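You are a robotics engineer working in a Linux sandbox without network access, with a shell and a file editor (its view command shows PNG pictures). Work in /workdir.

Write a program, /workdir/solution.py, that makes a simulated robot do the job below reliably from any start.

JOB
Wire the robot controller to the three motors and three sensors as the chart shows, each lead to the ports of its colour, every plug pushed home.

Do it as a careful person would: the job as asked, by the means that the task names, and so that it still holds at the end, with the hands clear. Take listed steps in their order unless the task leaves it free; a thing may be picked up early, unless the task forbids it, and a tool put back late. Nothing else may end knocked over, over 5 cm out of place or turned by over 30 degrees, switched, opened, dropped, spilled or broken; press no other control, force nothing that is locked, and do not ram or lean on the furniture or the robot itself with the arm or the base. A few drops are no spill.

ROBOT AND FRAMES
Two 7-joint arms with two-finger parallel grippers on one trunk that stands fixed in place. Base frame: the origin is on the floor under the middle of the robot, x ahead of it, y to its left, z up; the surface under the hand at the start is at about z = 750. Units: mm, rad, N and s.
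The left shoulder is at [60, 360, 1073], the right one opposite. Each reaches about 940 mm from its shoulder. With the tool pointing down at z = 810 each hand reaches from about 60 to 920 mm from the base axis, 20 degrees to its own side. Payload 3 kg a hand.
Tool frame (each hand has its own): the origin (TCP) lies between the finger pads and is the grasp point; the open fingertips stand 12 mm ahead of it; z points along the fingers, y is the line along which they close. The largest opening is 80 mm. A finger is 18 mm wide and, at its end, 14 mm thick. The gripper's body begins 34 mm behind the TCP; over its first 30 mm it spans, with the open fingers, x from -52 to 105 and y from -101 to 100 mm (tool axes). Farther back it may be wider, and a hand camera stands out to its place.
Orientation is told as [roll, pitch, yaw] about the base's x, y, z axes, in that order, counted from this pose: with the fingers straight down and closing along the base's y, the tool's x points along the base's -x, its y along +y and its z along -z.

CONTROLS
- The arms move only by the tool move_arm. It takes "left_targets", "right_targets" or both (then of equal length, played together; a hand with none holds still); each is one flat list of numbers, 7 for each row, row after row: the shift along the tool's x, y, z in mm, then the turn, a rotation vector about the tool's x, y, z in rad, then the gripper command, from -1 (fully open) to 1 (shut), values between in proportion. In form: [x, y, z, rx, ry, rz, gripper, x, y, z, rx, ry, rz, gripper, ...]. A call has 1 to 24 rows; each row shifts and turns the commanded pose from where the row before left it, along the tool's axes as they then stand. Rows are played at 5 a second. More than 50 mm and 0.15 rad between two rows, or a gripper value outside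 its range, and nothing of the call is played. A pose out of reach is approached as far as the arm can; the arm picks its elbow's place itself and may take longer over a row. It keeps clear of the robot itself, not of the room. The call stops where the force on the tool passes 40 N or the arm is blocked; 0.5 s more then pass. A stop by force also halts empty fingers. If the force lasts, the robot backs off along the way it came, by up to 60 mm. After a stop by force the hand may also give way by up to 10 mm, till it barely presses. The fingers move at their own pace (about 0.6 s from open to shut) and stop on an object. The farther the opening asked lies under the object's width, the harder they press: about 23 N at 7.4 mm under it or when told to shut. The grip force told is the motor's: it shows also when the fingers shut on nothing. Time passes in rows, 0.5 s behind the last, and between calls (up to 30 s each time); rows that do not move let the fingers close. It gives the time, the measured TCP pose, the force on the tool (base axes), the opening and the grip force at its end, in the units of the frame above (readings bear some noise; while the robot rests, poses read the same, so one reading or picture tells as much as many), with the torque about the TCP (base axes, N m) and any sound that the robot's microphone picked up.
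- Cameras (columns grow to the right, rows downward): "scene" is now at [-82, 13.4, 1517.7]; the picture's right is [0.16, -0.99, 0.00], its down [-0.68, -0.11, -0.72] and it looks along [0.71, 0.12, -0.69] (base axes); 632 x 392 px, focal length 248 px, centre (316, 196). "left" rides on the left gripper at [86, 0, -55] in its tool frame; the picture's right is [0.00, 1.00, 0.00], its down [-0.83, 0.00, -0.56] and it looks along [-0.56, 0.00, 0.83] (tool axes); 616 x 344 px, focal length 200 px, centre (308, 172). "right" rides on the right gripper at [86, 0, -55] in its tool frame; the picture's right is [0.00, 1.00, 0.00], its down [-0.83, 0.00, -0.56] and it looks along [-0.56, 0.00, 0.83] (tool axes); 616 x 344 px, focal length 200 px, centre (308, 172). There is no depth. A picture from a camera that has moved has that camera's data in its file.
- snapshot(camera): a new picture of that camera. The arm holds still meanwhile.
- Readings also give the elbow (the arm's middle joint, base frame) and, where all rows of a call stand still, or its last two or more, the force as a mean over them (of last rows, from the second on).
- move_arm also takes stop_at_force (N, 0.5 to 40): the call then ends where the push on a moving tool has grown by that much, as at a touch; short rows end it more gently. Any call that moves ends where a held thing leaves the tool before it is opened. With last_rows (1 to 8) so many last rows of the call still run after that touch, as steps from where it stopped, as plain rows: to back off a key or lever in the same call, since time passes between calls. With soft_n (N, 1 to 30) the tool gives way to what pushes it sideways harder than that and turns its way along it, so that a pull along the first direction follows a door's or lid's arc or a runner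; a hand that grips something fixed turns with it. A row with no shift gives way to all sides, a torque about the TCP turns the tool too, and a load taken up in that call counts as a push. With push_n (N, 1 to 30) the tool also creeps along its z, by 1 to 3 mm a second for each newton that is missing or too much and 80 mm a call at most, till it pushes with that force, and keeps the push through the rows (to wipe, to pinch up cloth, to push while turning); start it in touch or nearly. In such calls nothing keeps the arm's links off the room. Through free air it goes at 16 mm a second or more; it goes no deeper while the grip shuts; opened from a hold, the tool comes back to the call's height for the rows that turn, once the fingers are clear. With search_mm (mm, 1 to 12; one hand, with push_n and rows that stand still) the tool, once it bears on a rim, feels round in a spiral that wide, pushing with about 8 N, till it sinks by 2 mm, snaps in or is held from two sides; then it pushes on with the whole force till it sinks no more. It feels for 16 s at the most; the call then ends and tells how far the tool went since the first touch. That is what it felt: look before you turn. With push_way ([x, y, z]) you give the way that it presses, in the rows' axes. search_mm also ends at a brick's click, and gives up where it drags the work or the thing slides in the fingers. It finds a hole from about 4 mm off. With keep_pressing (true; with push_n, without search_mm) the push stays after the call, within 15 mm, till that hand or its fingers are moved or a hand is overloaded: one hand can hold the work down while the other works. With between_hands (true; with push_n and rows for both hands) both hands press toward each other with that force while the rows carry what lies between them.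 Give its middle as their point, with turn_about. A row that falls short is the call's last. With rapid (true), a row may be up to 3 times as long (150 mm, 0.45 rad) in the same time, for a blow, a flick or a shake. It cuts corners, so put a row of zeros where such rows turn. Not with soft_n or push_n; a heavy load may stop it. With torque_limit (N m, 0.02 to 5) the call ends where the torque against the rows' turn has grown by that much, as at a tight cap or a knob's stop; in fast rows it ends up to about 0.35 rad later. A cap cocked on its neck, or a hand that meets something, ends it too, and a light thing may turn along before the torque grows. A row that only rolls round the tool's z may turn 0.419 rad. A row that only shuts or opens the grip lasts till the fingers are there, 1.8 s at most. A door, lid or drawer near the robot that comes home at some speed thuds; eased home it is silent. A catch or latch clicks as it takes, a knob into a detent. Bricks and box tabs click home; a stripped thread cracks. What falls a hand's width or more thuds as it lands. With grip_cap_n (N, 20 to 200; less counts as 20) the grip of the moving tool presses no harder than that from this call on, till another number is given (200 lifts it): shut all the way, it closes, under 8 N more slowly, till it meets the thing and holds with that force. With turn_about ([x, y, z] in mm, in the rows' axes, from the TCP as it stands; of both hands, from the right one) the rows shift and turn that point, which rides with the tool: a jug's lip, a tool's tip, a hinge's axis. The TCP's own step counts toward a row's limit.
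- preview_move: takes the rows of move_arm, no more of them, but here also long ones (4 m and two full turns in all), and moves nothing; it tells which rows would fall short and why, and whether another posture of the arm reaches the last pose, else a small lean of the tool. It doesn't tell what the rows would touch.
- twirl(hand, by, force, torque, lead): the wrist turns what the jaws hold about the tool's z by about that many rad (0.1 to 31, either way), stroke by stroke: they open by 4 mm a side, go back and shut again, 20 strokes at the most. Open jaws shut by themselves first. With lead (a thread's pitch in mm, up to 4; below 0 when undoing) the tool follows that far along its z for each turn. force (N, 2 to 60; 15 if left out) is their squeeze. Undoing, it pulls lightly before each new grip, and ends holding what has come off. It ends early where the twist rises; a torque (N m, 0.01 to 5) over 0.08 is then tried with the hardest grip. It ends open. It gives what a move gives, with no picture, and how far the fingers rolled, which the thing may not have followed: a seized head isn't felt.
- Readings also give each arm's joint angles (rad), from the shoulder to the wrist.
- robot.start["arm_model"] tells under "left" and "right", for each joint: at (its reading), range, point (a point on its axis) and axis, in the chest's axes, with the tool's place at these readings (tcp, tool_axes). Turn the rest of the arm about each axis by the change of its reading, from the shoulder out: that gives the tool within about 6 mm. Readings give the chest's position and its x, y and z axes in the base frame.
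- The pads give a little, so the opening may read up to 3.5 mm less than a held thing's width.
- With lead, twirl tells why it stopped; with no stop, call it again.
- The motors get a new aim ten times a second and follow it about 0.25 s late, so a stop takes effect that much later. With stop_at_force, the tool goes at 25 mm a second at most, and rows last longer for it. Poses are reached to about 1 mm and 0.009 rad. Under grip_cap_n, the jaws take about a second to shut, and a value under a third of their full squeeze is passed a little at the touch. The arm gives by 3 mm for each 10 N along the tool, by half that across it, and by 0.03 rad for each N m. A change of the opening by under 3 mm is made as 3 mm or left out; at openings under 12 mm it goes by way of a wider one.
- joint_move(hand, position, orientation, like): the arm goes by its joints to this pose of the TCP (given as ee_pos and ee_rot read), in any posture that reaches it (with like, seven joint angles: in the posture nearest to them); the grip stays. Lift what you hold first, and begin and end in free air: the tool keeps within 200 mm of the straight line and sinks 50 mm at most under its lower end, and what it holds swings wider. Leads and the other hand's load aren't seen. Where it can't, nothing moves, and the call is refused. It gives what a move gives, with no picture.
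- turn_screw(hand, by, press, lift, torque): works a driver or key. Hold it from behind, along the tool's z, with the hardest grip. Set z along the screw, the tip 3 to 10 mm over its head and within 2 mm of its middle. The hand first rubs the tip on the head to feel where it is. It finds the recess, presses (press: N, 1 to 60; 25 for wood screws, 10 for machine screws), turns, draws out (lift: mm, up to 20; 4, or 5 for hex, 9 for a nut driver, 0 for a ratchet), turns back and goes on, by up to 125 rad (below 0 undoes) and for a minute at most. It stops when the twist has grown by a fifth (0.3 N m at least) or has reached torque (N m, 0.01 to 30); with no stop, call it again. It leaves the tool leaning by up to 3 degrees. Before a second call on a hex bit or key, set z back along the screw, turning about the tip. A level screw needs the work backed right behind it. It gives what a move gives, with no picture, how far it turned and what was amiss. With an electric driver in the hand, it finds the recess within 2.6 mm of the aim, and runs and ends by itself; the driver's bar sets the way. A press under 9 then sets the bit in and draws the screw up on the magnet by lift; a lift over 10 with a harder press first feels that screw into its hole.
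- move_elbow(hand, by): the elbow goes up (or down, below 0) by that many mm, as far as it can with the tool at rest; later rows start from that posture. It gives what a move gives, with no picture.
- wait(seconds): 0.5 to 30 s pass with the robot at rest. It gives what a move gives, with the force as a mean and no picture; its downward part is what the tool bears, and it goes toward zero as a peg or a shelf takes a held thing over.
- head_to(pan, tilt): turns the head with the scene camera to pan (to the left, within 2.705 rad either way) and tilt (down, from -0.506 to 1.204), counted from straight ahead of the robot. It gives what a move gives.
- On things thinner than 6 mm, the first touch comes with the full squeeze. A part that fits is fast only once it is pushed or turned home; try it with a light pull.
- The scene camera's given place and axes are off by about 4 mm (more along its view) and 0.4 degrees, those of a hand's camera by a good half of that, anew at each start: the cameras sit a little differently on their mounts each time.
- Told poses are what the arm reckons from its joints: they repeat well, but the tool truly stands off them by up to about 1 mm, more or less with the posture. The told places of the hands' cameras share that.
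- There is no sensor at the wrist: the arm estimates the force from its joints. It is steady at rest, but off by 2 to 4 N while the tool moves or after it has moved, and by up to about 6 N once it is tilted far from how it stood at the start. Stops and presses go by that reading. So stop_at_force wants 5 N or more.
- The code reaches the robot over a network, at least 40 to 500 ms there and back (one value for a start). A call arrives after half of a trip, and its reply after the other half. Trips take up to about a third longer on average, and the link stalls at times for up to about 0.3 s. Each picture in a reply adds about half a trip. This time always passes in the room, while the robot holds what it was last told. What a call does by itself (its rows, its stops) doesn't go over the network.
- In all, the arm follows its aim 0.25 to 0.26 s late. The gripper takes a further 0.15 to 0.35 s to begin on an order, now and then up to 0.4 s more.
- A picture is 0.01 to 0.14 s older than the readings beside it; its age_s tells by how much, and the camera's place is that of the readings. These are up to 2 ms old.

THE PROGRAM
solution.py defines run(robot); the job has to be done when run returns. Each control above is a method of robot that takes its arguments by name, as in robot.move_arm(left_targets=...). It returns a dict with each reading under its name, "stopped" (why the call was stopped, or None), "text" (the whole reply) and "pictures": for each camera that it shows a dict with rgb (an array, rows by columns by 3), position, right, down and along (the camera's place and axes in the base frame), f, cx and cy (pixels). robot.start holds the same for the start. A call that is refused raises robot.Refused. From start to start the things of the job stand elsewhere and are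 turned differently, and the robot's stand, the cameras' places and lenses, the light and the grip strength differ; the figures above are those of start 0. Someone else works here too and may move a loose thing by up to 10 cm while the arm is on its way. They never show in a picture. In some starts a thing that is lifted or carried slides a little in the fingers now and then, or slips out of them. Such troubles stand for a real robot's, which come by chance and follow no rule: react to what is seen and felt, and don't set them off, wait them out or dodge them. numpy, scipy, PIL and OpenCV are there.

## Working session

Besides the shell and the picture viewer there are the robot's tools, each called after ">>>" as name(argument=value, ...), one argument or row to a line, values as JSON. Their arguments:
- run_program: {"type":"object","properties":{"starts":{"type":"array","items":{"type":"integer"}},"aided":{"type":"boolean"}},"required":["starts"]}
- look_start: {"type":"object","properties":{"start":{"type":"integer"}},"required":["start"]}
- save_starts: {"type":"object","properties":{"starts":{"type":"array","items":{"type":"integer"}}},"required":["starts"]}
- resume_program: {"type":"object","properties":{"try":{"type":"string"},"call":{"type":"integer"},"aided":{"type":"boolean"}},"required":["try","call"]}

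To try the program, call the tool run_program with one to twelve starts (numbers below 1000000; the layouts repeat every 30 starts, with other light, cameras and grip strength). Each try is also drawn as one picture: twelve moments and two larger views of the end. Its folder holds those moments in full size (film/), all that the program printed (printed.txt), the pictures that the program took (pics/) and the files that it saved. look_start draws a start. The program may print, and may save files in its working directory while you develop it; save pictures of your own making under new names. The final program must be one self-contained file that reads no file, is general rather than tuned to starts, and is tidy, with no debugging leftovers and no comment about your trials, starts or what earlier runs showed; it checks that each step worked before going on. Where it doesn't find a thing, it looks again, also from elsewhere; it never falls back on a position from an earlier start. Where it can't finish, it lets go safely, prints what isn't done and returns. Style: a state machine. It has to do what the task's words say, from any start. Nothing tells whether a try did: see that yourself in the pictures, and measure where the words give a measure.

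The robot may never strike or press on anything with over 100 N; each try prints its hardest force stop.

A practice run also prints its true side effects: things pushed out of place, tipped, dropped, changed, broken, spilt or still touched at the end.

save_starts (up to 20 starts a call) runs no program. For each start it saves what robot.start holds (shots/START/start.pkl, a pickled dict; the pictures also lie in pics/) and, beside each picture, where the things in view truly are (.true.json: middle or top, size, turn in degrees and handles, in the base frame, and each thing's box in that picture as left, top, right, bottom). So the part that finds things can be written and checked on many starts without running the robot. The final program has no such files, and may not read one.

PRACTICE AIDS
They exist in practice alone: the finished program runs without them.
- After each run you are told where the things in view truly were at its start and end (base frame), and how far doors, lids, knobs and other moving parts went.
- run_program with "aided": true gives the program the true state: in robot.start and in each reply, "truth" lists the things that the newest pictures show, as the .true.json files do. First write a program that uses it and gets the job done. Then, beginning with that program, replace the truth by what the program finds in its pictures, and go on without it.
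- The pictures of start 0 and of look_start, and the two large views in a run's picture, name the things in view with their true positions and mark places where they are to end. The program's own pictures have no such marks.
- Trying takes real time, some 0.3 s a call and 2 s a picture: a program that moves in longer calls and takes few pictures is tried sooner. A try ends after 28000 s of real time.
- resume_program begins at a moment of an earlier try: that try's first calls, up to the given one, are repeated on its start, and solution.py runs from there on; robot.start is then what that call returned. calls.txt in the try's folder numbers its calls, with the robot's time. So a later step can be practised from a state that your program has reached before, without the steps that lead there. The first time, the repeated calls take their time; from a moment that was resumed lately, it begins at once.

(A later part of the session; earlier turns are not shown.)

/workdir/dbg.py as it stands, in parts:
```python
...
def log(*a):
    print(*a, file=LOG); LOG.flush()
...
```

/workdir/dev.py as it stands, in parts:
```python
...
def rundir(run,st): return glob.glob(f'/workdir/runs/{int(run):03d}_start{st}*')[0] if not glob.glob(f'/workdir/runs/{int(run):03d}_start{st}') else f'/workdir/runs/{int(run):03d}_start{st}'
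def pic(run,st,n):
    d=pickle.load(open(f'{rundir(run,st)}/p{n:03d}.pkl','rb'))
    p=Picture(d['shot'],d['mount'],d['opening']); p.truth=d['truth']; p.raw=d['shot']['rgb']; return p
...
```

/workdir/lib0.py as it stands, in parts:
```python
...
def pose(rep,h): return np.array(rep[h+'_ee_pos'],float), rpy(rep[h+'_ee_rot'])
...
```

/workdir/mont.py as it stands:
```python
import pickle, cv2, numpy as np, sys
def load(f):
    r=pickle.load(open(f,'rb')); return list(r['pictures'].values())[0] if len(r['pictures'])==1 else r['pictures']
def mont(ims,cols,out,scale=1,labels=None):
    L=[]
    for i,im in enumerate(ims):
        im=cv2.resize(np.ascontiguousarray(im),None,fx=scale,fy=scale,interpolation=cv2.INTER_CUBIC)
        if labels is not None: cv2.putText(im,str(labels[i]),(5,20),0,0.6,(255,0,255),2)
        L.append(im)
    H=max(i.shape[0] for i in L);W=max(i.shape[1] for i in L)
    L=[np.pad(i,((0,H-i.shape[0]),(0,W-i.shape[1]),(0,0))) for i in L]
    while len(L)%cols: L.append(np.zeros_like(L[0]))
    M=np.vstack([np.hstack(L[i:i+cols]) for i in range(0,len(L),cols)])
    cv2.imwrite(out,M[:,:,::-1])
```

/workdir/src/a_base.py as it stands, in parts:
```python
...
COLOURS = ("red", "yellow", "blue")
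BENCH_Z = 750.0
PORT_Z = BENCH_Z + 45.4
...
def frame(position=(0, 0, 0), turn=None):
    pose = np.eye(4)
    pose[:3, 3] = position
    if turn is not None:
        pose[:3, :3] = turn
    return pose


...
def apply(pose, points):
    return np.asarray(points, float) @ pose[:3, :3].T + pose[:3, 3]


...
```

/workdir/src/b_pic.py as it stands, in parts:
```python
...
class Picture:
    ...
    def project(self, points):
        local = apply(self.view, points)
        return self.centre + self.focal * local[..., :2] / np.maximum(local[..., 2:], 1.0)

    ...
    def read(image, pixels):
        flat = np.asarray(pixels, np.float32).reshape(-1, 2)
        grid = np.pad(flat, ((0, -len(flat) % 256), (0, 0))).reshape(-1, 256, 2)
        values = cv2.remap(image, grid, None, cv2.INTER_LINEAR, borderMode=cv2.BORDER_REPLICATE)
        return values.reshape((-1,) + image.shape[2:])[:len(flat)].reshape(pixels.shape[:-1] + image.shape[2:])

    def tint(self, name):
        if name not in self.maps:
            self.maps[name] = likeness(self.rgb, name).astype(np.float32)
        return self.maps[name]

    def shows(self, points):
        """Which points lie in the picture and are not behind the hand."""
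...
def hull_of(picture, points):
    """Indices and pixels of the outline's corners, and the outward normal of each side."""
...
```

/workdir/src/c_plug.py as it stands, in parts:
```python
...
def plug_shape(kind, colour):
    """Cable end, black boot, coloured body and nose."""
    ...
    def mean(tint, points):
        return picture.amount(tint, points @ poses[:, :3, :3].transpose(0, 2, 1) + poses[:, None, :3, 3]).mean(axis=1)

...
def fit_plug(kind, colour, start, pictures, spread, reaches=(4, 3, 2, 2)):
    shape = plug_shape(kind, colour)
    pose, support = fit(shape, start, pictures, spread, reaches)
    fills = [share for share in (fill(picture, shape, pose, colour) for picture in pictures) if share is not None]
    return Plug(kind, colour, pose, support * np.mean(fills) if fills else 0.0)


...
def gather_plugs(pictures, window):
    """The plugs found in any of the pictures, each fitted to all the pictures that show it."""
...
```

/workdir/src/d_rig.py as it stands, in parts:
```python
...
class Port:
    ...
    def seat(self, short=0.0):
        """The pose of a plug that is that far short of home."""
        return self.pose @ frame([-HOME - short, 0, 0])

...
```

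>>> run_program(
  starts=[1,2],
  aided=true,
)

```text
start 1: the program ran to its end; ended at 584 s after 273 calls; force stops 0; side effects: none; picture: runs/013_start1/film.png
truly, at the start (base frame, mm): red motor lead middle [588.0, 371.0, 753.0]; red motor plug middle [713.0, 352.0, 757.0], turned -109.0 degrees; red motor plug middle [699.0, 310.0, 757.0], turned -109.0 degrees; yellow motor lead middle [572.0, 292.0, 753.0]; yellow motor plug middle [692.0, 251.0, 757.0], turned -119.0 degrees; yellow motor plug middle [670.0, 212.0, 757.0], turned -119.0 degrees; blue motor lead middle [613.0, 193.0, 753.0]; blue motor plug middle [740.0, 171.0, 757.0], turned -117.0 degrees; blue motor plug middle [720.0, 131.0, 757.0], turned -117.0 degrees; red sensor lead middle [598.0, 46.0, 753.0]; red sensor plug middle [722.0, 77.0, 757.0], turned -85.0 degrees; red sensor plug middle [725.0, 34.0, 757.0], turned -85.0 degrees; yellow sensor lead middle [595.0, -94.0, 753.0]; yellow sensor plug middle [709.0, -36.0, 757.0], turned -73.0 degrees; yellow sensor plug middle [722.0, -78.0, 757.0], turned -73.0 degrees; blue sensor lead middle [613.0, -247.0, 753.0]
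truly, at the end (base frame, mm): red motor lead middle [624.0, 305.0, 776.0]; red motor plug middle [671.0, 182.0, 765.0], turned -123.0 degrees; yellow motor lead middle [641.0, 248.0, 765.0]; yellow motor plug middle [683.0, 86.0, 775.0], turned -155.0 degrees; blue motor lead middle [666.0, 151.0, 766.0]; blue motor plug middle [778.0, 245.0, 794.0], turned -88.0 degrees; blue motor plug middle [780.0, 73.0, 794.0], turned -90.0 degrees; red sensor lead middle [650.0, -101.0, 764.0]; red sensor plug middle [721.0, 59.0, 757.0], turned -45.0 degrees; red sensor plug middle [780.0, -209.0, 795.0], turned -90.0 degrees; yellow sensor lead middle [663.0, -84.0, 774.0]; yellow sensor plug middle [780.0, 5.0, 795.0], turned -90.0 degrees; yellow sensor plug middle [780.0, -134.0, 795.0], turned -90.0 degrees; blue sensor lead middle [643.0, -269.0, 763.0]; blue sensor plug middle [741.0, -190.0, 757.0], turned -71.0 degrees; blue sensor plug middle [780.0, -284.0, 795.0], turned -90.0 degrees
ca fi gr[rmD]+ gr[rmC]+ gr[ymD]+ gr[bmD]+ gr[ymC] gr[bmC] gr[bmC]+ gr[ymC] ca pu gr[ysD]+ gr[ysC]+ gr[bsD]+ gr[rsD]+ fi

start 2: the program ran to its end; ended at 376 s after 237 calls; force stops 1, the hardest at 40 N; side effects: none; picture: runs/013_start2/film.png
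truly, at the start (base frame, mm): red motor lead middle [525.0, 314.0, 754.0]; red motor plug middle [654.0, 339.0, 757.0], turned -92.0 degrees; red motor plug middle [646.0, 292.0, 758.0], turned -86.0 degrees; yellow motor lead middle [558.0, 252.0, 754.0]; yellow motor plug middle [682.0, 234.0, 757.0], turned -108.0 degrees; yellow motor plug middle [671.0, 191.0, 757.0], turned -110.0 degrees; blue motor lead middle [571.0, 5.0, 757.0]; blue motor plug middle [670.0, 87.0, 757.0], turned -57.0 degrees; blue motor plug middle [686.0, 51.0, 759.0], turned -57.0 degrees; red sensor lead middle [529.0, -55.0, 755.0]; red sensor plug middle [643.0, 8.0, 758.0], turned -70.0 degrees; red sensor plug middle [657.0, -48.0, 758.0], turned -76.0 degrees; yellow sensor lead middle [621.0, -37.0, 754.0]; yellow sensor plug middle [748.0, -46.0, 757.0], turned -106.0 degrees; yellow sensor plug middle [737.0, -88.0, 757.0], turned -105.0 degrees; blue sensor lead middle [564.0, -279.0, 753.0]
truly, at the end (base frame, mm): red motor lead middle [675.0, 269.0, 774.0]; red motor plug middle [780.0, 396.0, 795.0], turned -90.0 degrees; red motor plug middle [780.0, 141.0, 795.0], turned -90.0 degrees; yellow motor lead middle [594.0, 287.0, 755.0]; yellow motor plug middle [697.0, 207.0, 758.0], turned -134.0 degrees; yellow motor plug middle [668.0, 191.0, 757.0], turned -128.0 degrees; blue motor lead middle [664.0, 155.0, 771.0]; blue motor plug middle [780.0, 245.0, 795.0], turned -89.0 degrees; blue motor plug middle [780.0, 73.0, 795.0], turned -90.0 degrees; red sensor lead middle [601.0, 100.0, 755.0]; red sensor plug middle [708.0, 31.0, 758.0], turned -144.0 degrees; red sensor plug middle [654.0, -21.0, 757.0], turned -140.0 degrees; yellow sensor lead middle [657.0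, 29.0, 754.0]; yellow sensor plug middle [734.0, -79.0, 757.0], turned -146.0 degrees; yellow sensor plug middle [676.0, -91.0, 757.0], turned -152.0 degrees; blue sensor lead middle [564.0, -279.0, 753.0]
ca fi gr[rmD]+ gr[bmD]+ gr[bmC]+ gr[rmC]+ gr[ymD] gr[ymC] gr[ymD] gr[ymC] gr[ymD] gr[ymC] gr[ymD] gr[ymC] gr[ymD] fi
```

```bash
cd /workdir && git init -q 2>/dev/null; cat > .gitignore <<'E'
runs/
shots/
v/
pics/
start0/
__pycache__/
E
git add -A >/dev/null 2>&1; git commit -qm wip 2>&1 | tail -1
cat > src/d_z_map.py <<'E'


# ---------------------------------------------------------------- where the cables run

class CableMap:
    """Where the cables of each colour lie, seen from above; carved out of several pictures."""

    CELL = 2.0
    LEVELS = BENCH_Z + np.arange(2.5, 52, 3.0)

    def __init__(self, pictures, window, plugs):
        self.corner = np.array(window)[:, 0]
        xs, ys = (np.arange(low, high, self.CELL) for low, high in window)
        points = np.stack(np.meshgrid(xs, ys, self.LEVELS, indexing="ij"), -1).reshape(-1, 3)
        views, votes = np.zeros(len(points)), np.zeros((len(points), len(COLOURS)))
        for picture in pictures:
            covered = np.zeros(picture.hidden.shape, np.uint8)
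            for plug in plugs:
                for part in plug_shape(plug.kind, plug.colour)[1:]:
                    cv2.fillConvexPoly(covered, np.round(hull_of(picture, apply(plug.pose, part.points))[1]).astype(np.int32), 1)
            covered = cv2.dilate(covered, np.ones((5, 5), np.uint8))
            tints = cv2.dilate(np.dstack([picture.tint(colour) for colour in COLOURS]), np.ones((2, 2), np.uint8))
            pixels = picture.project(points)
            telling = picture.shows(points) & (picture.read(covered, pixels) == 0)
            tinted = picture.read(tints, pixels + 0.5) > 0.35
            keep = ~telling | tinted.any(axis=1)
            points, views, votes = points[keep], (views + telling)[keep], (votes + tinted * telling[:, None])[keep]
        cells = np.round((points[:, :2] - self.corner) / self.CELL).astype(int)
        enough = np.where(points[:, 2] < BENCH_Z + 4, 1, 2)
        self.tops = {}
        for colour, count in zip(COLOURS, votes.T):
            cable = (count >= enough) & (count > 0.55 * views)
            self.tops[colour] = np.zeros((len(xs), len(ys)), np.float32)
            np.maximum.at(self.tops[colour], tuple(cells[cable].T), points[cable, 2] - BENCH_Z)

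    def top(self, colour, points):
        """How high over the bench a cable of that colour runs at these points; 0 where there is none."""
        layer = self.tops[colour]
        cells = np.round((points[..., :2] - self.corner) / self.CELL).astype(int).clip(0, np.array(layer.shape) - 1)
        return layer[cells[..., 0], cells[..., 1]]
E
cat >> dev.py <<'E'
import re
def surveys(run,st):
    """list of (call, [pic numbers]) for each SURVEY; and ports"""
    out=[];state=None;ports=None
    for l in open(rundir(run,st)+'/log.txt'):
        m=re.match(r'([A-Z_]+) call (\d+)',l)
        if m:
            state=m.group(1)
            if state=='SURVEY': out.append((int(m.group(2)),[]))
        if l.startswith('  ports'): ports=eval(l[7:])
        m=re.match(r'     pic (\d+)',l)
        if m and state=='SURVEY': out[-1][1].append(int(m.group(1)))
    C={'r':'red','y':'yellow','b':'blue'};K={'m':'motor','s':'sensor'}
    return out,[Port(K[n[1]],C[n[0]],frame([*xy,PORT_Z]),3<=i<9) for i,(n,xy) in enumerate(ports)]
RGB={'red':(255,40,40),'yellow':(255,230,0),'blue':(60,120,255)}
def mapimg(M,plugs=(),zoom=3,pts=()):
    im=np.zeros(M.tops['red'].shape+(3,),np.float32)+25
    for c in COLOURS:
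        t=M.tops[c]; im+=(t>0)[...,None]*np.array(RGB[c])*0.6+(t[...,None]/50)*110
    im=cv2.resize(np.clip(im,0,255).astype(np.uint8),None,fx=zoom,fy=zoom,interpolation=cv2.INTER_NEAREST)
    px=lambda X:(((np.asarray(X)[...,:2]-M.corner)/M.CELL+0.5)*zoom)[...,::-1].round().astype(np.int32)
    for p in plugs:
        for part in plug_shape(p.kind,p.colour)[1:]:
            cv2.polylines(im,[cv2.convexHull(px(apply(p.pose,part.points)))],True,RGB[p.colour],1)
    for X,col in pts:
        for q in px(X).reshape(-1,2): cv2.circle(im,tuple(q.tolist()),1,col,-1)
    return np.ascontiguousarray(im[::-1,::-1])
E
cat > /tmp/t8.py <<'E'
from dev import *
import time
ims=[];lab=[]
for st,ks in ((1,(2,4,7,8,11)),(2,(0,4,8))):
    S,ports=surveys(13,st)
    for k in ks:
        P=[pic(13,st,n) for n in S[k][1]]
        x=ports[0].pose[0,3]; y=np.mean([p.place[1] for p in P])
        win=((x-330,x-8),(y-300,y+300))
        t=time.time(); plugs=gather_plugs(P,win); t1=time.time()-t
        seated=[fit_plug(p.kind,p.colour,p.seat(),P,[2,2,1,.01,.01,.01]) for p in ports]
        print(st,k,[f'{q.score:.2f}:{p.pose[0,3]-q.pose[0,3]:.0f}' for p,q in zip(ports,seated)])
        seated=[q for q in seated if q.score>0.3]
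        t=time.time(); M=CableMap(P,win,plugs+seated); print('   time',round(t1,1),round(time.time()-t,1))
        ims+=[P[2].raw[::-1,::-1],mapimg(M,plugs+seated,2)]; lab+=[f'{st}:{k}','']
mont(ims[:8],2,'v/a.png',1.2,lab[:8]);mont(ims[8:],2,'v/b.png',1.2,lab[8:])
E
python /tmp/t8.py
```

```text
bash: line 74: git: command not found
1 2 ['0.59:15', '0.00:15', '0.00:15', '0.59:15', '0.03:21', '0.02:20', '0.00:13', '0.01:14', '0.02:15', '0.02:13', '0.01:16', '0.00:19']
   time 3.6 0.7
1 4 ['0.60:15', '0.48:16', '0.57:16', '0.61:15', '0.03:20', '0.03:20', '0.00:14', '0.00:15', '0.02:15', '0.01:13', '0.01:16', '0.00:19']
   time 2.0 0.5
1 7 ['0.58:15', '0.48:16', '0.56:16', '0.58:18', '0.03:21', '0.50:15', '0.01:15', '0.00:14', '0.02:15', '0.01:14', '0.01:16', '0.00:20']
   time 1.2 0.5
1 8 ['0.61:15', '0.50:16', '0.54:17', '0.02:20', '0.04:21', '0.43:16', '0.01:16', '0.01:13', '0.02:14', '0.01:14', '0.02:21', '0.00:19']
   time 1.7 0.5
1 11 ['0.64:15', '0.58:15', '0.59:17', '0.01:19', '0.02:21', '0.62:15', '0.01:20', '0.51:14', '0.01:15', '0.49:15', '0.02:15', '0.01:19']
   time 1.7 0.6
2 0 ['0.00:17', '0.00:17', '0.00:15', '0.02:24', '0.03:25', '0.02:24', '0.01:13', '0.01:14', '0.03:14', '0.02:20', '0.03:20', '0.01:20']
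   time 3.6 0.6
2 4 ['0.55:17', '0.00:16', '0.56:17', '0.55:17', '0.03:24', '0.57:16', '0.01:13', '0.01:14', '0.02:15', '0.02:19', '0.03:20', '0.01:20']
   time 2.6 0.6
2 8 ['0.54:17', '0.00:17', '0.52:17', '0.56:17', '0.02:23', '0.53:16', '0.01:14', '0.01:14', '0.03:14', '0.02:20', '0.01:20', '0.01:20']
   time 1.7 0.6
```

View /workdir/v/a.png

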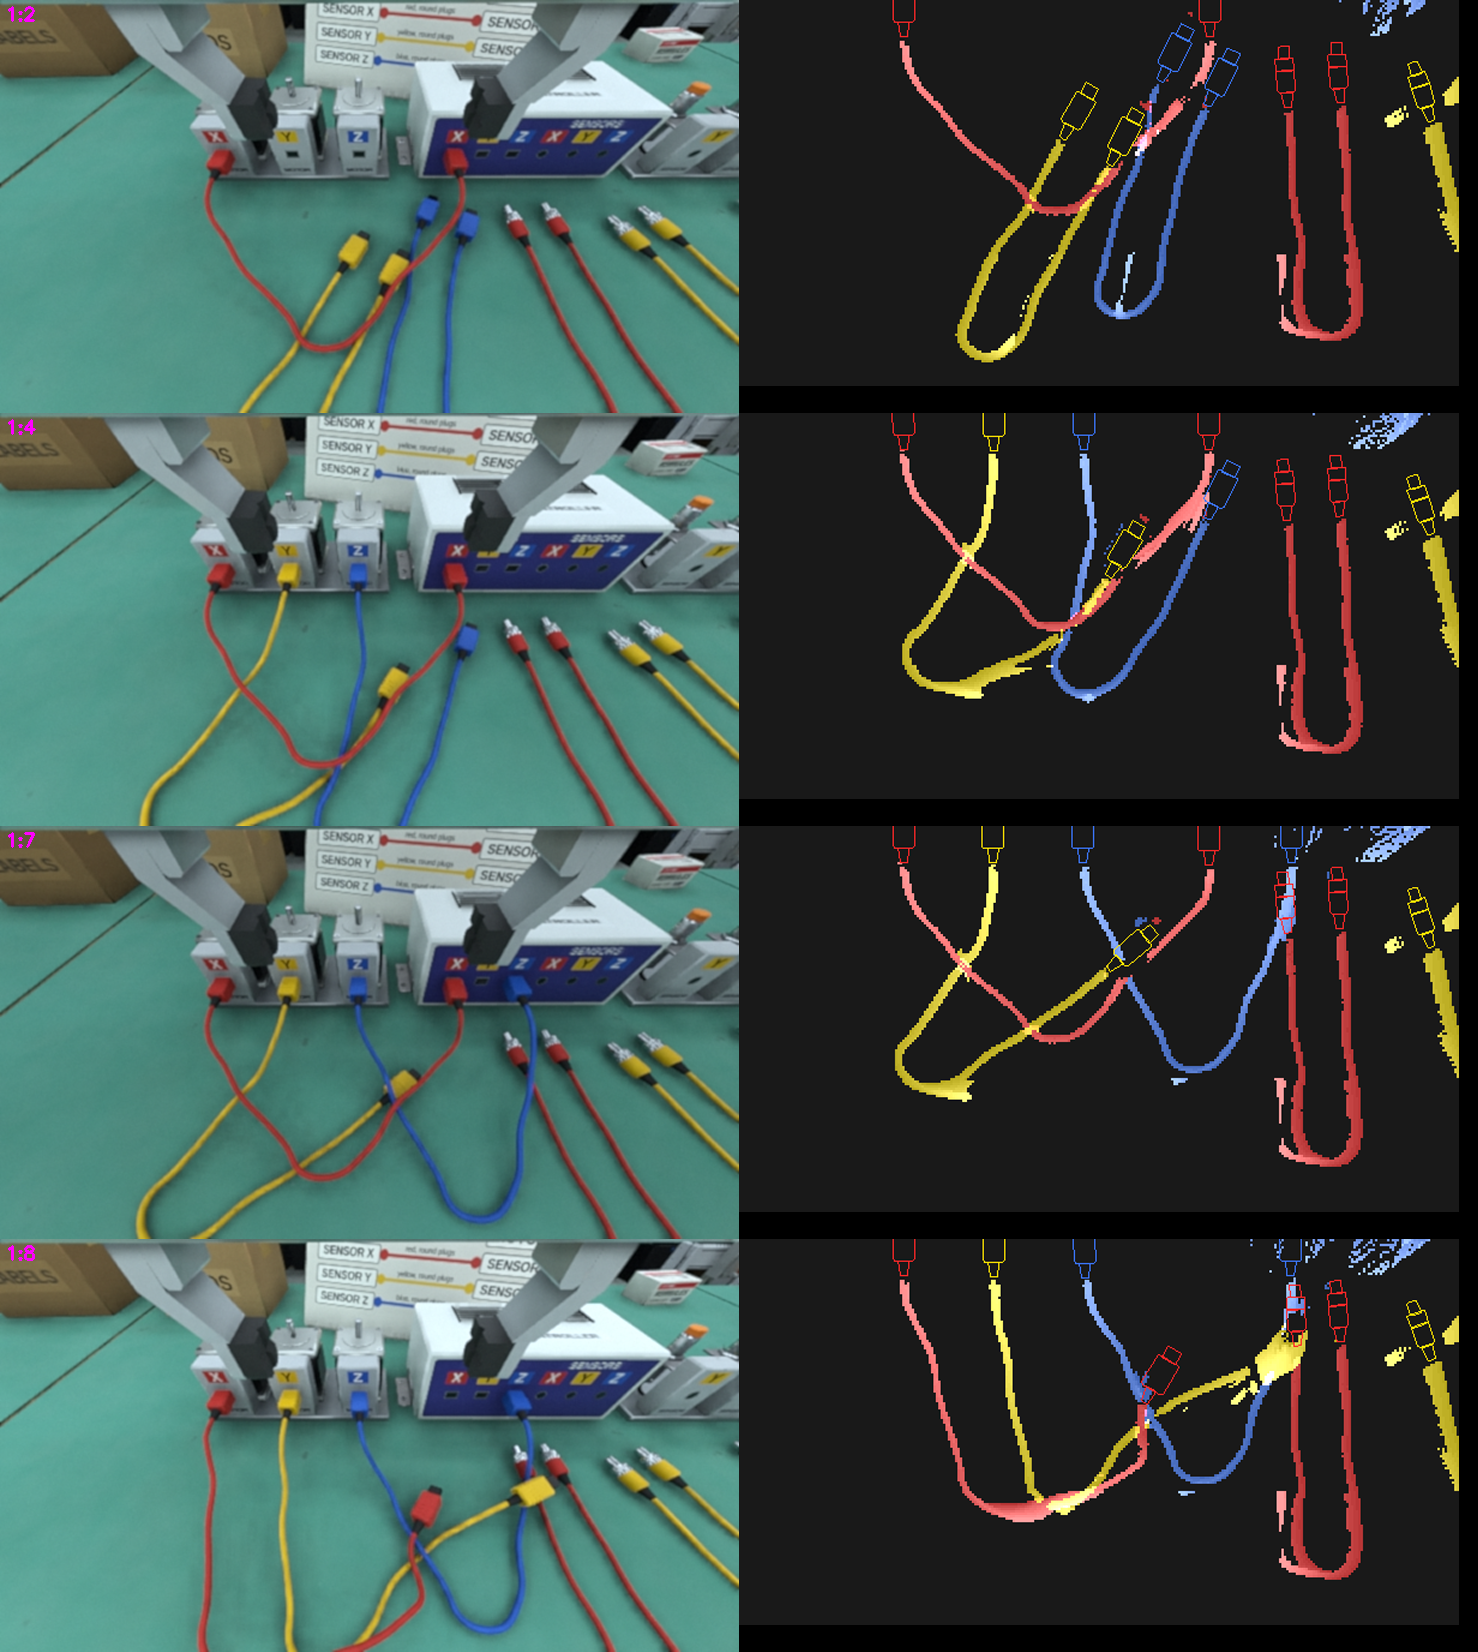

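View /workdir/v/b.png

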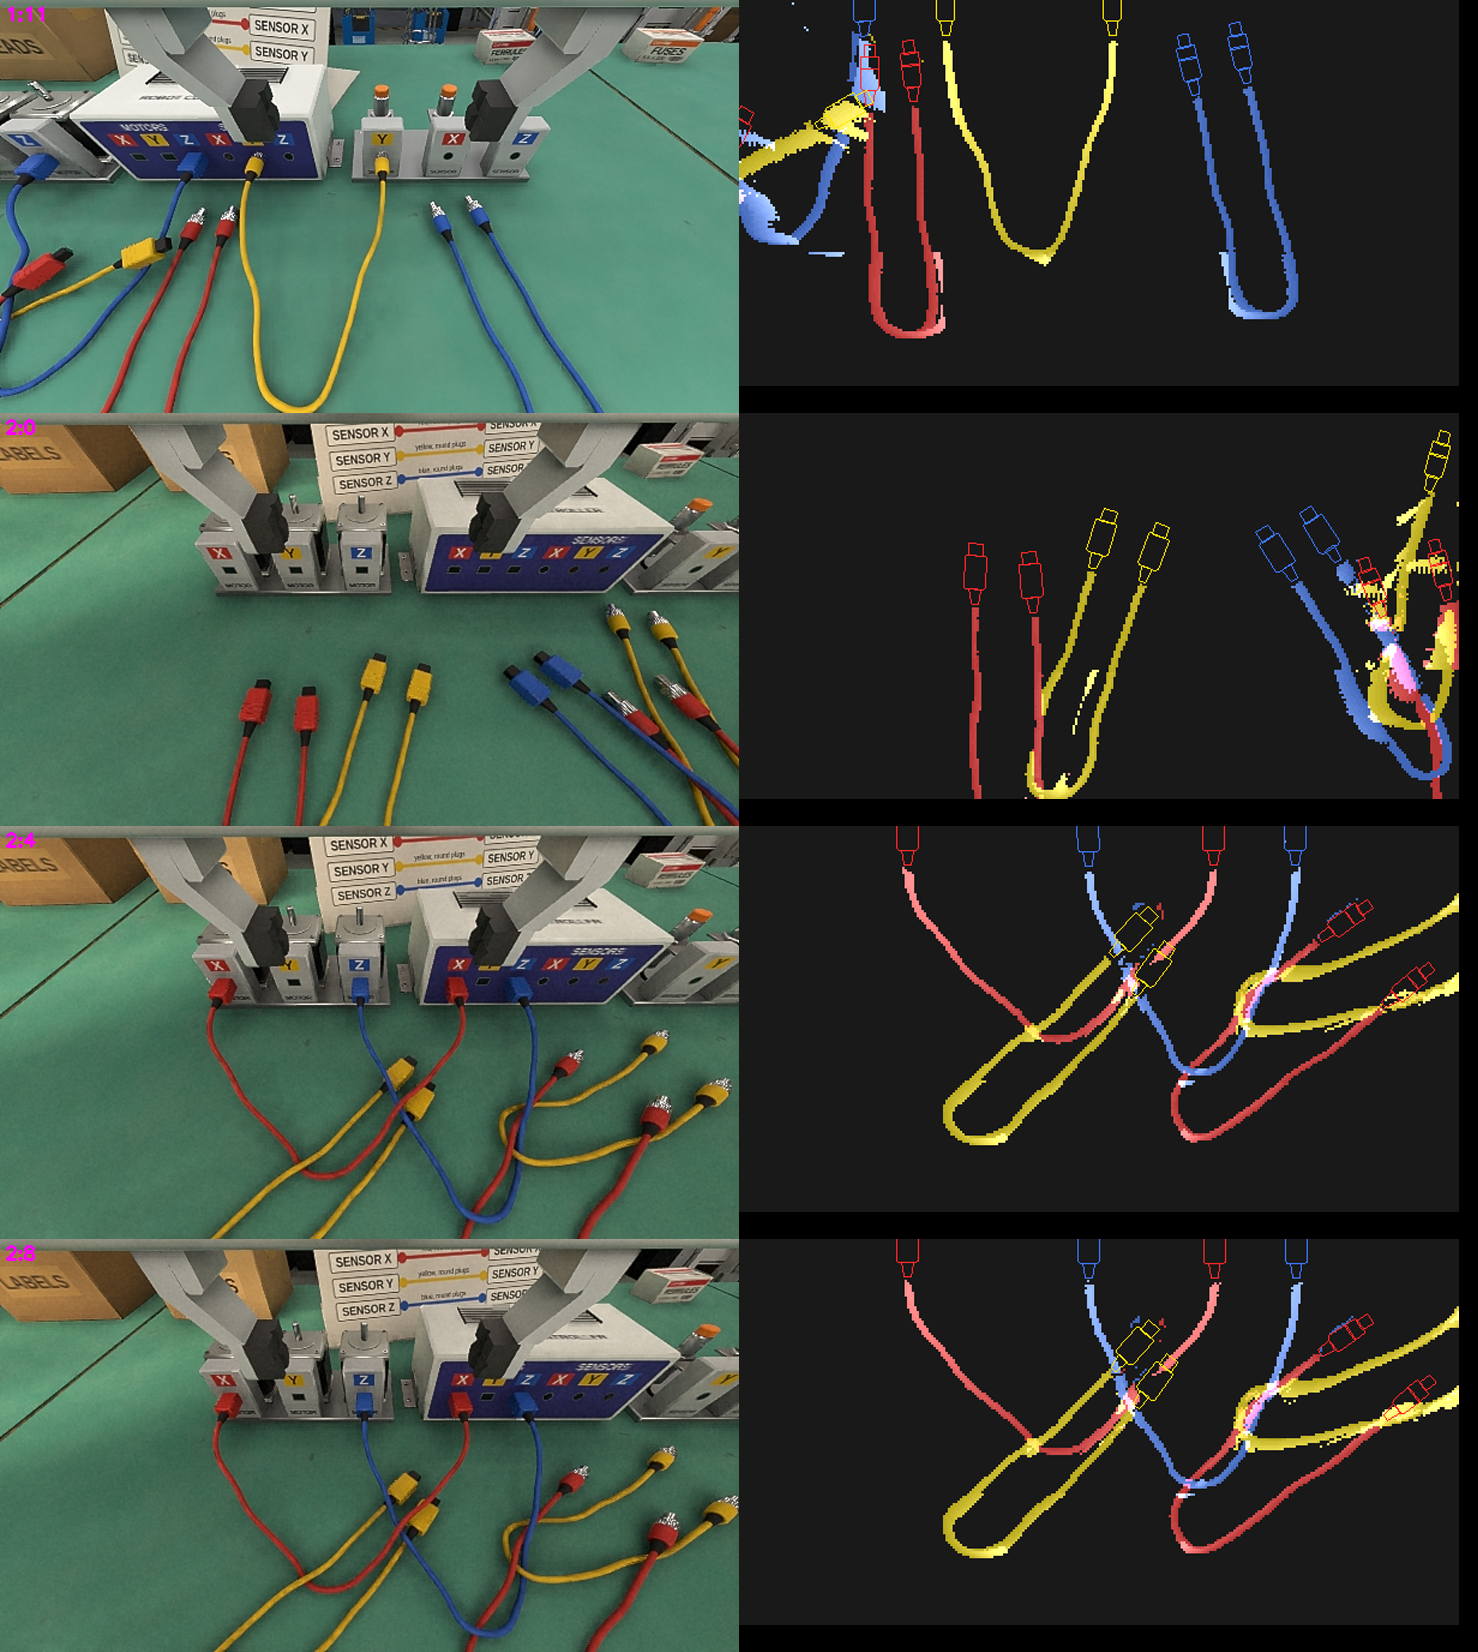

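```bash
cd /workdir && ls && wc -l src/*.py && cat src/a_base.py src/b_pic.py
```

```text
__pycache__
ba.py
build.sh
dbg.py
dev.py
geo.py
lg.py
lib0.py
mont.py
pics
pv.py
runs
shots
solution.py
src
start0
v
   76 src/a_base.py
  215 src/b_pic.py
  126 src/c_plug.py
   89 src/d_rig.py
   40 src/d_z_map.py
   72 src/e_arm.py
   69 src/f_plan.py
  194 src/g_job.py
  881 total
"""Wire a robot controller to three motors and three sensors.

Lengths are mm, angles rad, poses 4 x 4 matrices in the base frame. The frame of a plug
has x toward its nose and y across its wide side; that of a port has x into it and z up.
"""
from collections import namedtuple
from dataclasses import dataclass
from enum import Enum, auto
from itertools import product

import cv2
import numpy as np
from scipy.ndimage import gaussian_filter1d, uniform_filter1d
from scipy.spatial.transform import Rotation

COLOURS = ("red", "yellow", "blue")
BENCH_Z = 750.0
PORT_Z = BENCH_Z + 45.4


# ---------------------------------------------------------------- geometry

def frame(position=(0, 0, 0), turn=None):
    pose = np.eye(4)
    pose[:3, 3] = position
    if turn is not None:
        pose[:3, :3] = turn
    return pose


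def euler(roll=0.0, pitch=0.0, yaw=0.0):
    return Rotation.from_euler("xyz", [roll, pitch, yaw]).as_matrix()


def twist(step):
    """The pose made of a shift (first three) and a rotation vector (last three)."""
    return frame(step[:3], Rotation.from_rotvec(step[3:]).as_matrix())


def untwist(pose):
    return np.r_[pose[:3, 3], Rotation.from_matrix(pose[:3, :3]).as_rotvec()]


def invert(pose):
    return frame(-pose[:3, :3].T @ pose[:3, 3], pose[:3, :3].T)


def apply(pose, points):
    return np.asarray(points, float) @ pose[:3, :3].T + pose[:3, 3]


def shifted(pose, shift):
    """The pose moved along the base axes."""
    return frame(shift) @ pose


def heading(pose):
    return np.arctan2(pose[1, 0], pose[0, 0])


def ramp(value, low, high):
    return np.clip((value - low) / (high - low), 0.0, 1.0)


def box(xs, ys, zs):
    return np.array(list(product(xs, ys, zs)), float)


FINGERS_DOWN = np.diag([-1.0, 1.0, -1.0])


def hand_pose(position, yaw=0.0, lean=0.0):
    """A tool pose whose fingers lean forward from straight down."""
    return frame(position, euler(0, -lean, yaw) @ FINGERS_DOWN)


# ---------------------------------------------------------------- pictures

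MOUNT = frame([85.6, 0, -54.8], np.array([[0, 1, 0], [-0.8275, 0, -0.5615], [-0.5615, 0, 0.8275]]).T)
BENCH_RGB = np.array([0.6, 1.0, 0.85])


def likeness(rgb, tint):
    """From 0 to 1: how much balanced pixels look like that tint (a colour, bench, lead, metal or black)."""
    r, g, b = rgb[..., 0], rgb[..., 1], rgb[..., 2]
    top = np.maximum(np.maximum(r, g), b)
    scale = top + 0.1
    if tint == "red":
        return ramp((r - np.maximum(g, b)) / scale, 0.12, 0.4)
    if tint == "yellow":
        return ramp(np.minimum(g - b, 2.5 * (r - 0.8 * g)) / scale, 0.2, 0.45) * ramp(g / scale, 0.45, 0.6)
    if tint == "blue":
        return ramp(np.minimum(b - g, 2.5 * (g - r)) / scale, 0.08, 0.3)
    if tint == "bench":
        return ramp(np.minimum(g - r, 4 * (g - 0.9 * b)) / scale, 0.12, 0.25) * ramp((g - b) / scale, 0.35, 0.25)
    if tint == "lead":
        return np.max([likeness(rgb, colour) for colour in COLOURS], axis=0)
    if tint == "metal":
        return 1 - np.maximum(likeness(rgb, "lead"), likeness(rgb, "bench"))
    spread = (top - np.minimum(np.minimum(r, g), b)) / scale
    return ramp(top, 0.85, 0.55) * ramp(spread, 0.36, 0.22)


def finger_parts(opening):
    """Convex pieces of the two fingers, in the tool frame."""
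    parts = []
    for side in (-1, 1):
        def span(near, far):
            return side * (opening / 2 + near), side * (opening / 2 + far)
        waist, knee = box((-9, 9), span(10, 16), [-7]), box((-10.5, 10.5), span(14, 28), [-24])
        parts += [box((-9, 9), span(0, 15), (-7, 12)), np.vstack([waist, knee]),
                  np.vstack([knee, box((-11, 11), span(13, 28), [-40])])]
    return parts


class Picture:
    """A picture of a hand's camera, its colours balanced on the bench top."""

    def __init__(self, shot, mount, opening):
        told = frame(shot["position"], np.array([shot["right"], shot["down"], shot["along"]], float).T)
        self.tool = told @ invert(MOUNT)
        self.opening = opening
        self.focal = shot["f"]
        self.centre = np.array([shot["cx"], shot["cy"]]) - 0.5
        rgb = np.asarray(shot["rgb"], np.float32)[..., :3]
        r, g, b = rgb[..., 0], rgb[..., 1], rgb[..., 2]
        green = (g > 1.25 * r) & (g > 0.98 * b) & (g > 30)
        bench = np.median(rgb[green], axis=0) if green.sum() > 500 else 125 * BENCH_RGB
        self.rgb = rgb * (BENCH_RGB / bench).astype(np.float32)
        self.maps = {}
        self.set_mount(mount)

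    def set_mount(self, mount):
        self.pose = self.tool @ mount
        self.view = invert(self.pose)
        self.place = self.pose[:3, 3]
        hidden = np.zeros(self.rgb.shape[:2], np.uint8)
        for part in finger_parts(self.opening) + [box((-2, 19), (-100, 100), [-42, -50])]:
            corners = self.project(apply(self.tool, part))
            cv2.fillConvexPoly(hidden, cv2.convexHull(np.round(corners).astype(np.int32)), 1)
        self.hidden = cv2.dilate(hidden, np.ones((5, 5), np.uint8))

    def project(self, points):
        local = apply(self.view, points)
        return self.centre + self.focal * local[..., :2] / np.maximum(local[..., 2:], 1.0)

    @staticmethod
    def read(image, pixels):
        flat = np.asarray(pixels, np.float32).reshape(-1, 2)
        grid = np.pad(flat, ((0, -len(flat) % 256), (0, 0))).reshape(-1, 256, 2)
        values = cv2.remap(image, grid, None, cv2.INTER_LINEAR, borderMode=cv2.BORDER_REPLICATE)
        return values.reshape((-1,) + image.shape[2:])[:len(flat)].reshape(pixels.shape[:-1] + image.shape[2:])

    def tint(self, name):
        if name not in self.maps:
            self.maps[name] = likeness(self.rgb, name).astype(np.float32)
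        return self.maps[name]

    def shows(self, points):
        """Which points lie in the picture and are not behind the hand."""
        pixels = self.project(points)
        size = np.array(self.rgb.shape[1::-1])
        inside = np.all((pixels > 2) & (pixels < size - 3), axis=-1)
        local = apply(invert(self.tool), points)
        between = (np.abs(local[..., 1]) < self.opening / 2 + 1.5) & (local[..., 2] > -15) & (local[..., 0] > -60)
        return inside & (between | (self.read(self.hidden, pixels) == 0))

    def amount(self, name, points):
        return self.read(self.tint(name), self.project(points))


# ---------------------------------------------------------------- fitting shapes to edges

Part = namedtuple("Part", "points tint")
Fit = namedtuple("Fit", "pose support")
STEP_PX = 0.5
CONTRAST = {"red": (1, -1, 0), "yellow": (0, 1, -1), "blue": (-1, 0, 1)}


def hull_of(picture, points):
    """Indices and pixels of the outline's corners, and the outward normal of each side."""
    pixels = picture.project(points)
    order = cv2.convexHull(pixels.astype(np.float32), returnPoints=False).ravel()
    corners = pixels[order]
    sides = np.roll(corners, -1, axis=0) - corners
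    lengths = np.maximum(np.linalg.norm(sides, axis=1), 1e-9)
    return order, corners, np.c_[sides[:, 1], -sides[:, 0]] / lengths[:, None], lengths


def depth_inside(hull, pixels):
    _, corners, normals, _ = hull
    return -np.max(np.einsum("nkc,kc->nk", pixels[:, None] - corners, normals), axis=1)


def outline(shape, pose, picture):
    """For each tinted part: visible points of its outline (shape frame) and their normals."""
    hulls = [hull_of(picture, apply(pose, part.points)) for part in shape]
    eye = apply(invert(pose), picture.place)
    gaps = [max(part.points[:, 0].min() - eye[0], eye[0] - part.points[:, 0].max()) for part in shape]
    for part, (order, _, normals, lengths), gap in zip(shape, hulls, gaps):
        if part.tint is None:
            continue
        ends = np.r_[0, np.cumsum(lengths)]
        along = np.linspace(0, ends[-1], int(np.clip(ends[-1] / 1.5, 12, 90)), endpoint=False)
        side = np.searchsorted(ends, along, "right") - 1
        share = ((along - ends[side]) / lengths[side])[:, None]
        points = part.points[order[side]] * (1 - share) + part.points[np.roll(order, -1)[side]] * share
        world = apply(pose, points)
        keep = picture.shows(world)
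        for hull, other_gap in zip(hulls, gaps):
            if other_gap < gap:
                keep &= depth_inside(hull, picture.project(world)) < -0.7
        if keep.any():
            yield points[keep], normals[side][keep], part.tint


def find_edges(picture, pixels, normals, tint, reach):
    """How far along each normal the tint ends (px), and how clearly."""
    offsets = np.arange(-reach - 3, reach + 3.01, STEP_PX)
    profile = picture.read(picture.rgb, pixels[:, None] + offsets[:, None] * normals[:, None])
    change = gaussian_filter1d(profile, 1.3, axis=1, order=1)
    slope = np.maximum(-change @ CONTRAST[tint], 0) if tint in CONTRAST else np.linalg.norm(change, axis=2)
    inside = uniform_filter1d(likeness(profile, tint), 3, axis=1)
    drop = np.roll(inside, 4, axis=1) - np.roll(inside, -4, axis=1)
    peak = (slope >= np.roll(slope, 1, axis=1)) & (slope > np.roll(slope, -1, axis=1)) & (np.abs(offsets) <= reach)
    score = peak * np.maximum(drop, 0) * np.sqrt(slope / slope.max(axis=1, keepdims=True).clip(1e-6))
    best = np.argmax(score * (1 - 0.4 * (offsets / (reach + 3)) ** 2), axis=1)
    rows = np.arange(len(pixels))
    before, at, after = (slope[rows, (best + k) % len(offsets)] for k in (-1, 0, 1))
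    fine = 0.5 * (before - after) / np.minimum(before - 2 * at + after, -1e-9)
    return offsets[best] + STEP_PX * np.clip(fine, -1, 1), ramp(score[rows, best], 0.15, 0.5)


def fit(shape, start, pictures, spread, reaches=(5, 4, 3, 2, 2), trace=outline, prior=None):
    """Refine a shape's pose on the edges in the pictures.

    spread: how far the pose may lie off the prior, along and about the shape's own axes.
    The support of the result is the share of its outline that lies on an edge.
    """
    pose, support = start, 0.0
    back = invert(start if prior is None else prior)
    stiffness = np.diag(1 / np.square(spread, dtype=float))
    for reach in reaches:
        slopes, misses, weights = [], [], []
        for picture in pictures:
            for points, normals, tint in trace(shape, pose, picture):
                world = apply(pose, points)
                miss, weight = find_edges(picture, picture.project(world), normals, tint, reach)
                local = apply(picture.view, world)
                pull = np.c_[normals, -np.sum(normals * local[:, :2], axis=1) / local[:, 2]]
                pull = (pull * picture.focal / local[:, 2:]) @ (picture.view @ pose)[:3, :3]
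                slopes.append(np.c_[pull, np.cross(points, pull)])
                misses.append(miss)
                weights.append(weight)
        if not slopes:
            return Fit(pose, 0.0)
        slope, miss, weight = np.vstack(slopes), np.concatenate(misses), np.concatenate(weights)
        step, off = np.zeros(6), untwist(back @ pose)
        for width in np.linspace(reach, reach / 4, 5):
            trust = weight / (1 + ((miss - slope @ step) / width) ** 2) ** 2
            step = np.linalg.solve(slope.T @ (slope * trust[:, None]) + stiffness,
                                   slope.T @ (trust * miss) - stiffness @ off)
        pose = pose @ twist(step)
        support = float(np.mean(weight * (np.abs(miss - slope @ step) < 1.0)))
    return Fit(pose, support)


# ---------------------------------------------------------------- the hand cameras' true mounts

PAD_EDGES = np.array([[[-9.68, 0.52, -4.64], [-9.81, 7.41, -4.75]], [[-8.5, 7.95, -5.78], [8.5, 7.97, -5.79]],
                      [[8.94, 9.41, -6.49], [8.73, 9.38, 11.0]], [[8.34, 8.83, 10.23], [7.67, 1.51, 10.58]]])


def pad_outline(_, pose, picture):
    """The straight edges of the black finger pads, in the tool frame."""
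    for side, (first, last) in product((-1, 1), PAD_EDGES):
        points = (np.linspace(first, last, 14)[2:-2] + [0, picture.opening / 2, 0]) * [1, side, 1]
        pixels = picture.project(apply(pose, points))
        along = (pixels[-1] - pixels[0]) / np.linalg.norm(pixels[-1] - pixels[0])
        yield points, np.tile(side * np.array([-along[1], along[0]]), (len(points), 1)), "black"


def find_mount(picture):
    """The camera's pose on the hand, from where the finger pads show."""
    tries = [fit(None, picture.tool @ frame(MOUNT[:3, :3] @ [right, down, 0]), [picture],
                 [3, 3, 3, 0.004, 0.004, 0.004], (8, 6, 4, 3, 2, 2), pad_outline, picture.tool)
             for right, down in product((-3, 0, 3), repeat=2)]
    best = max(tries, key=lambda result: result.support)
    return Fit(invert(best.pose) @ picture.pose, best.support)
```

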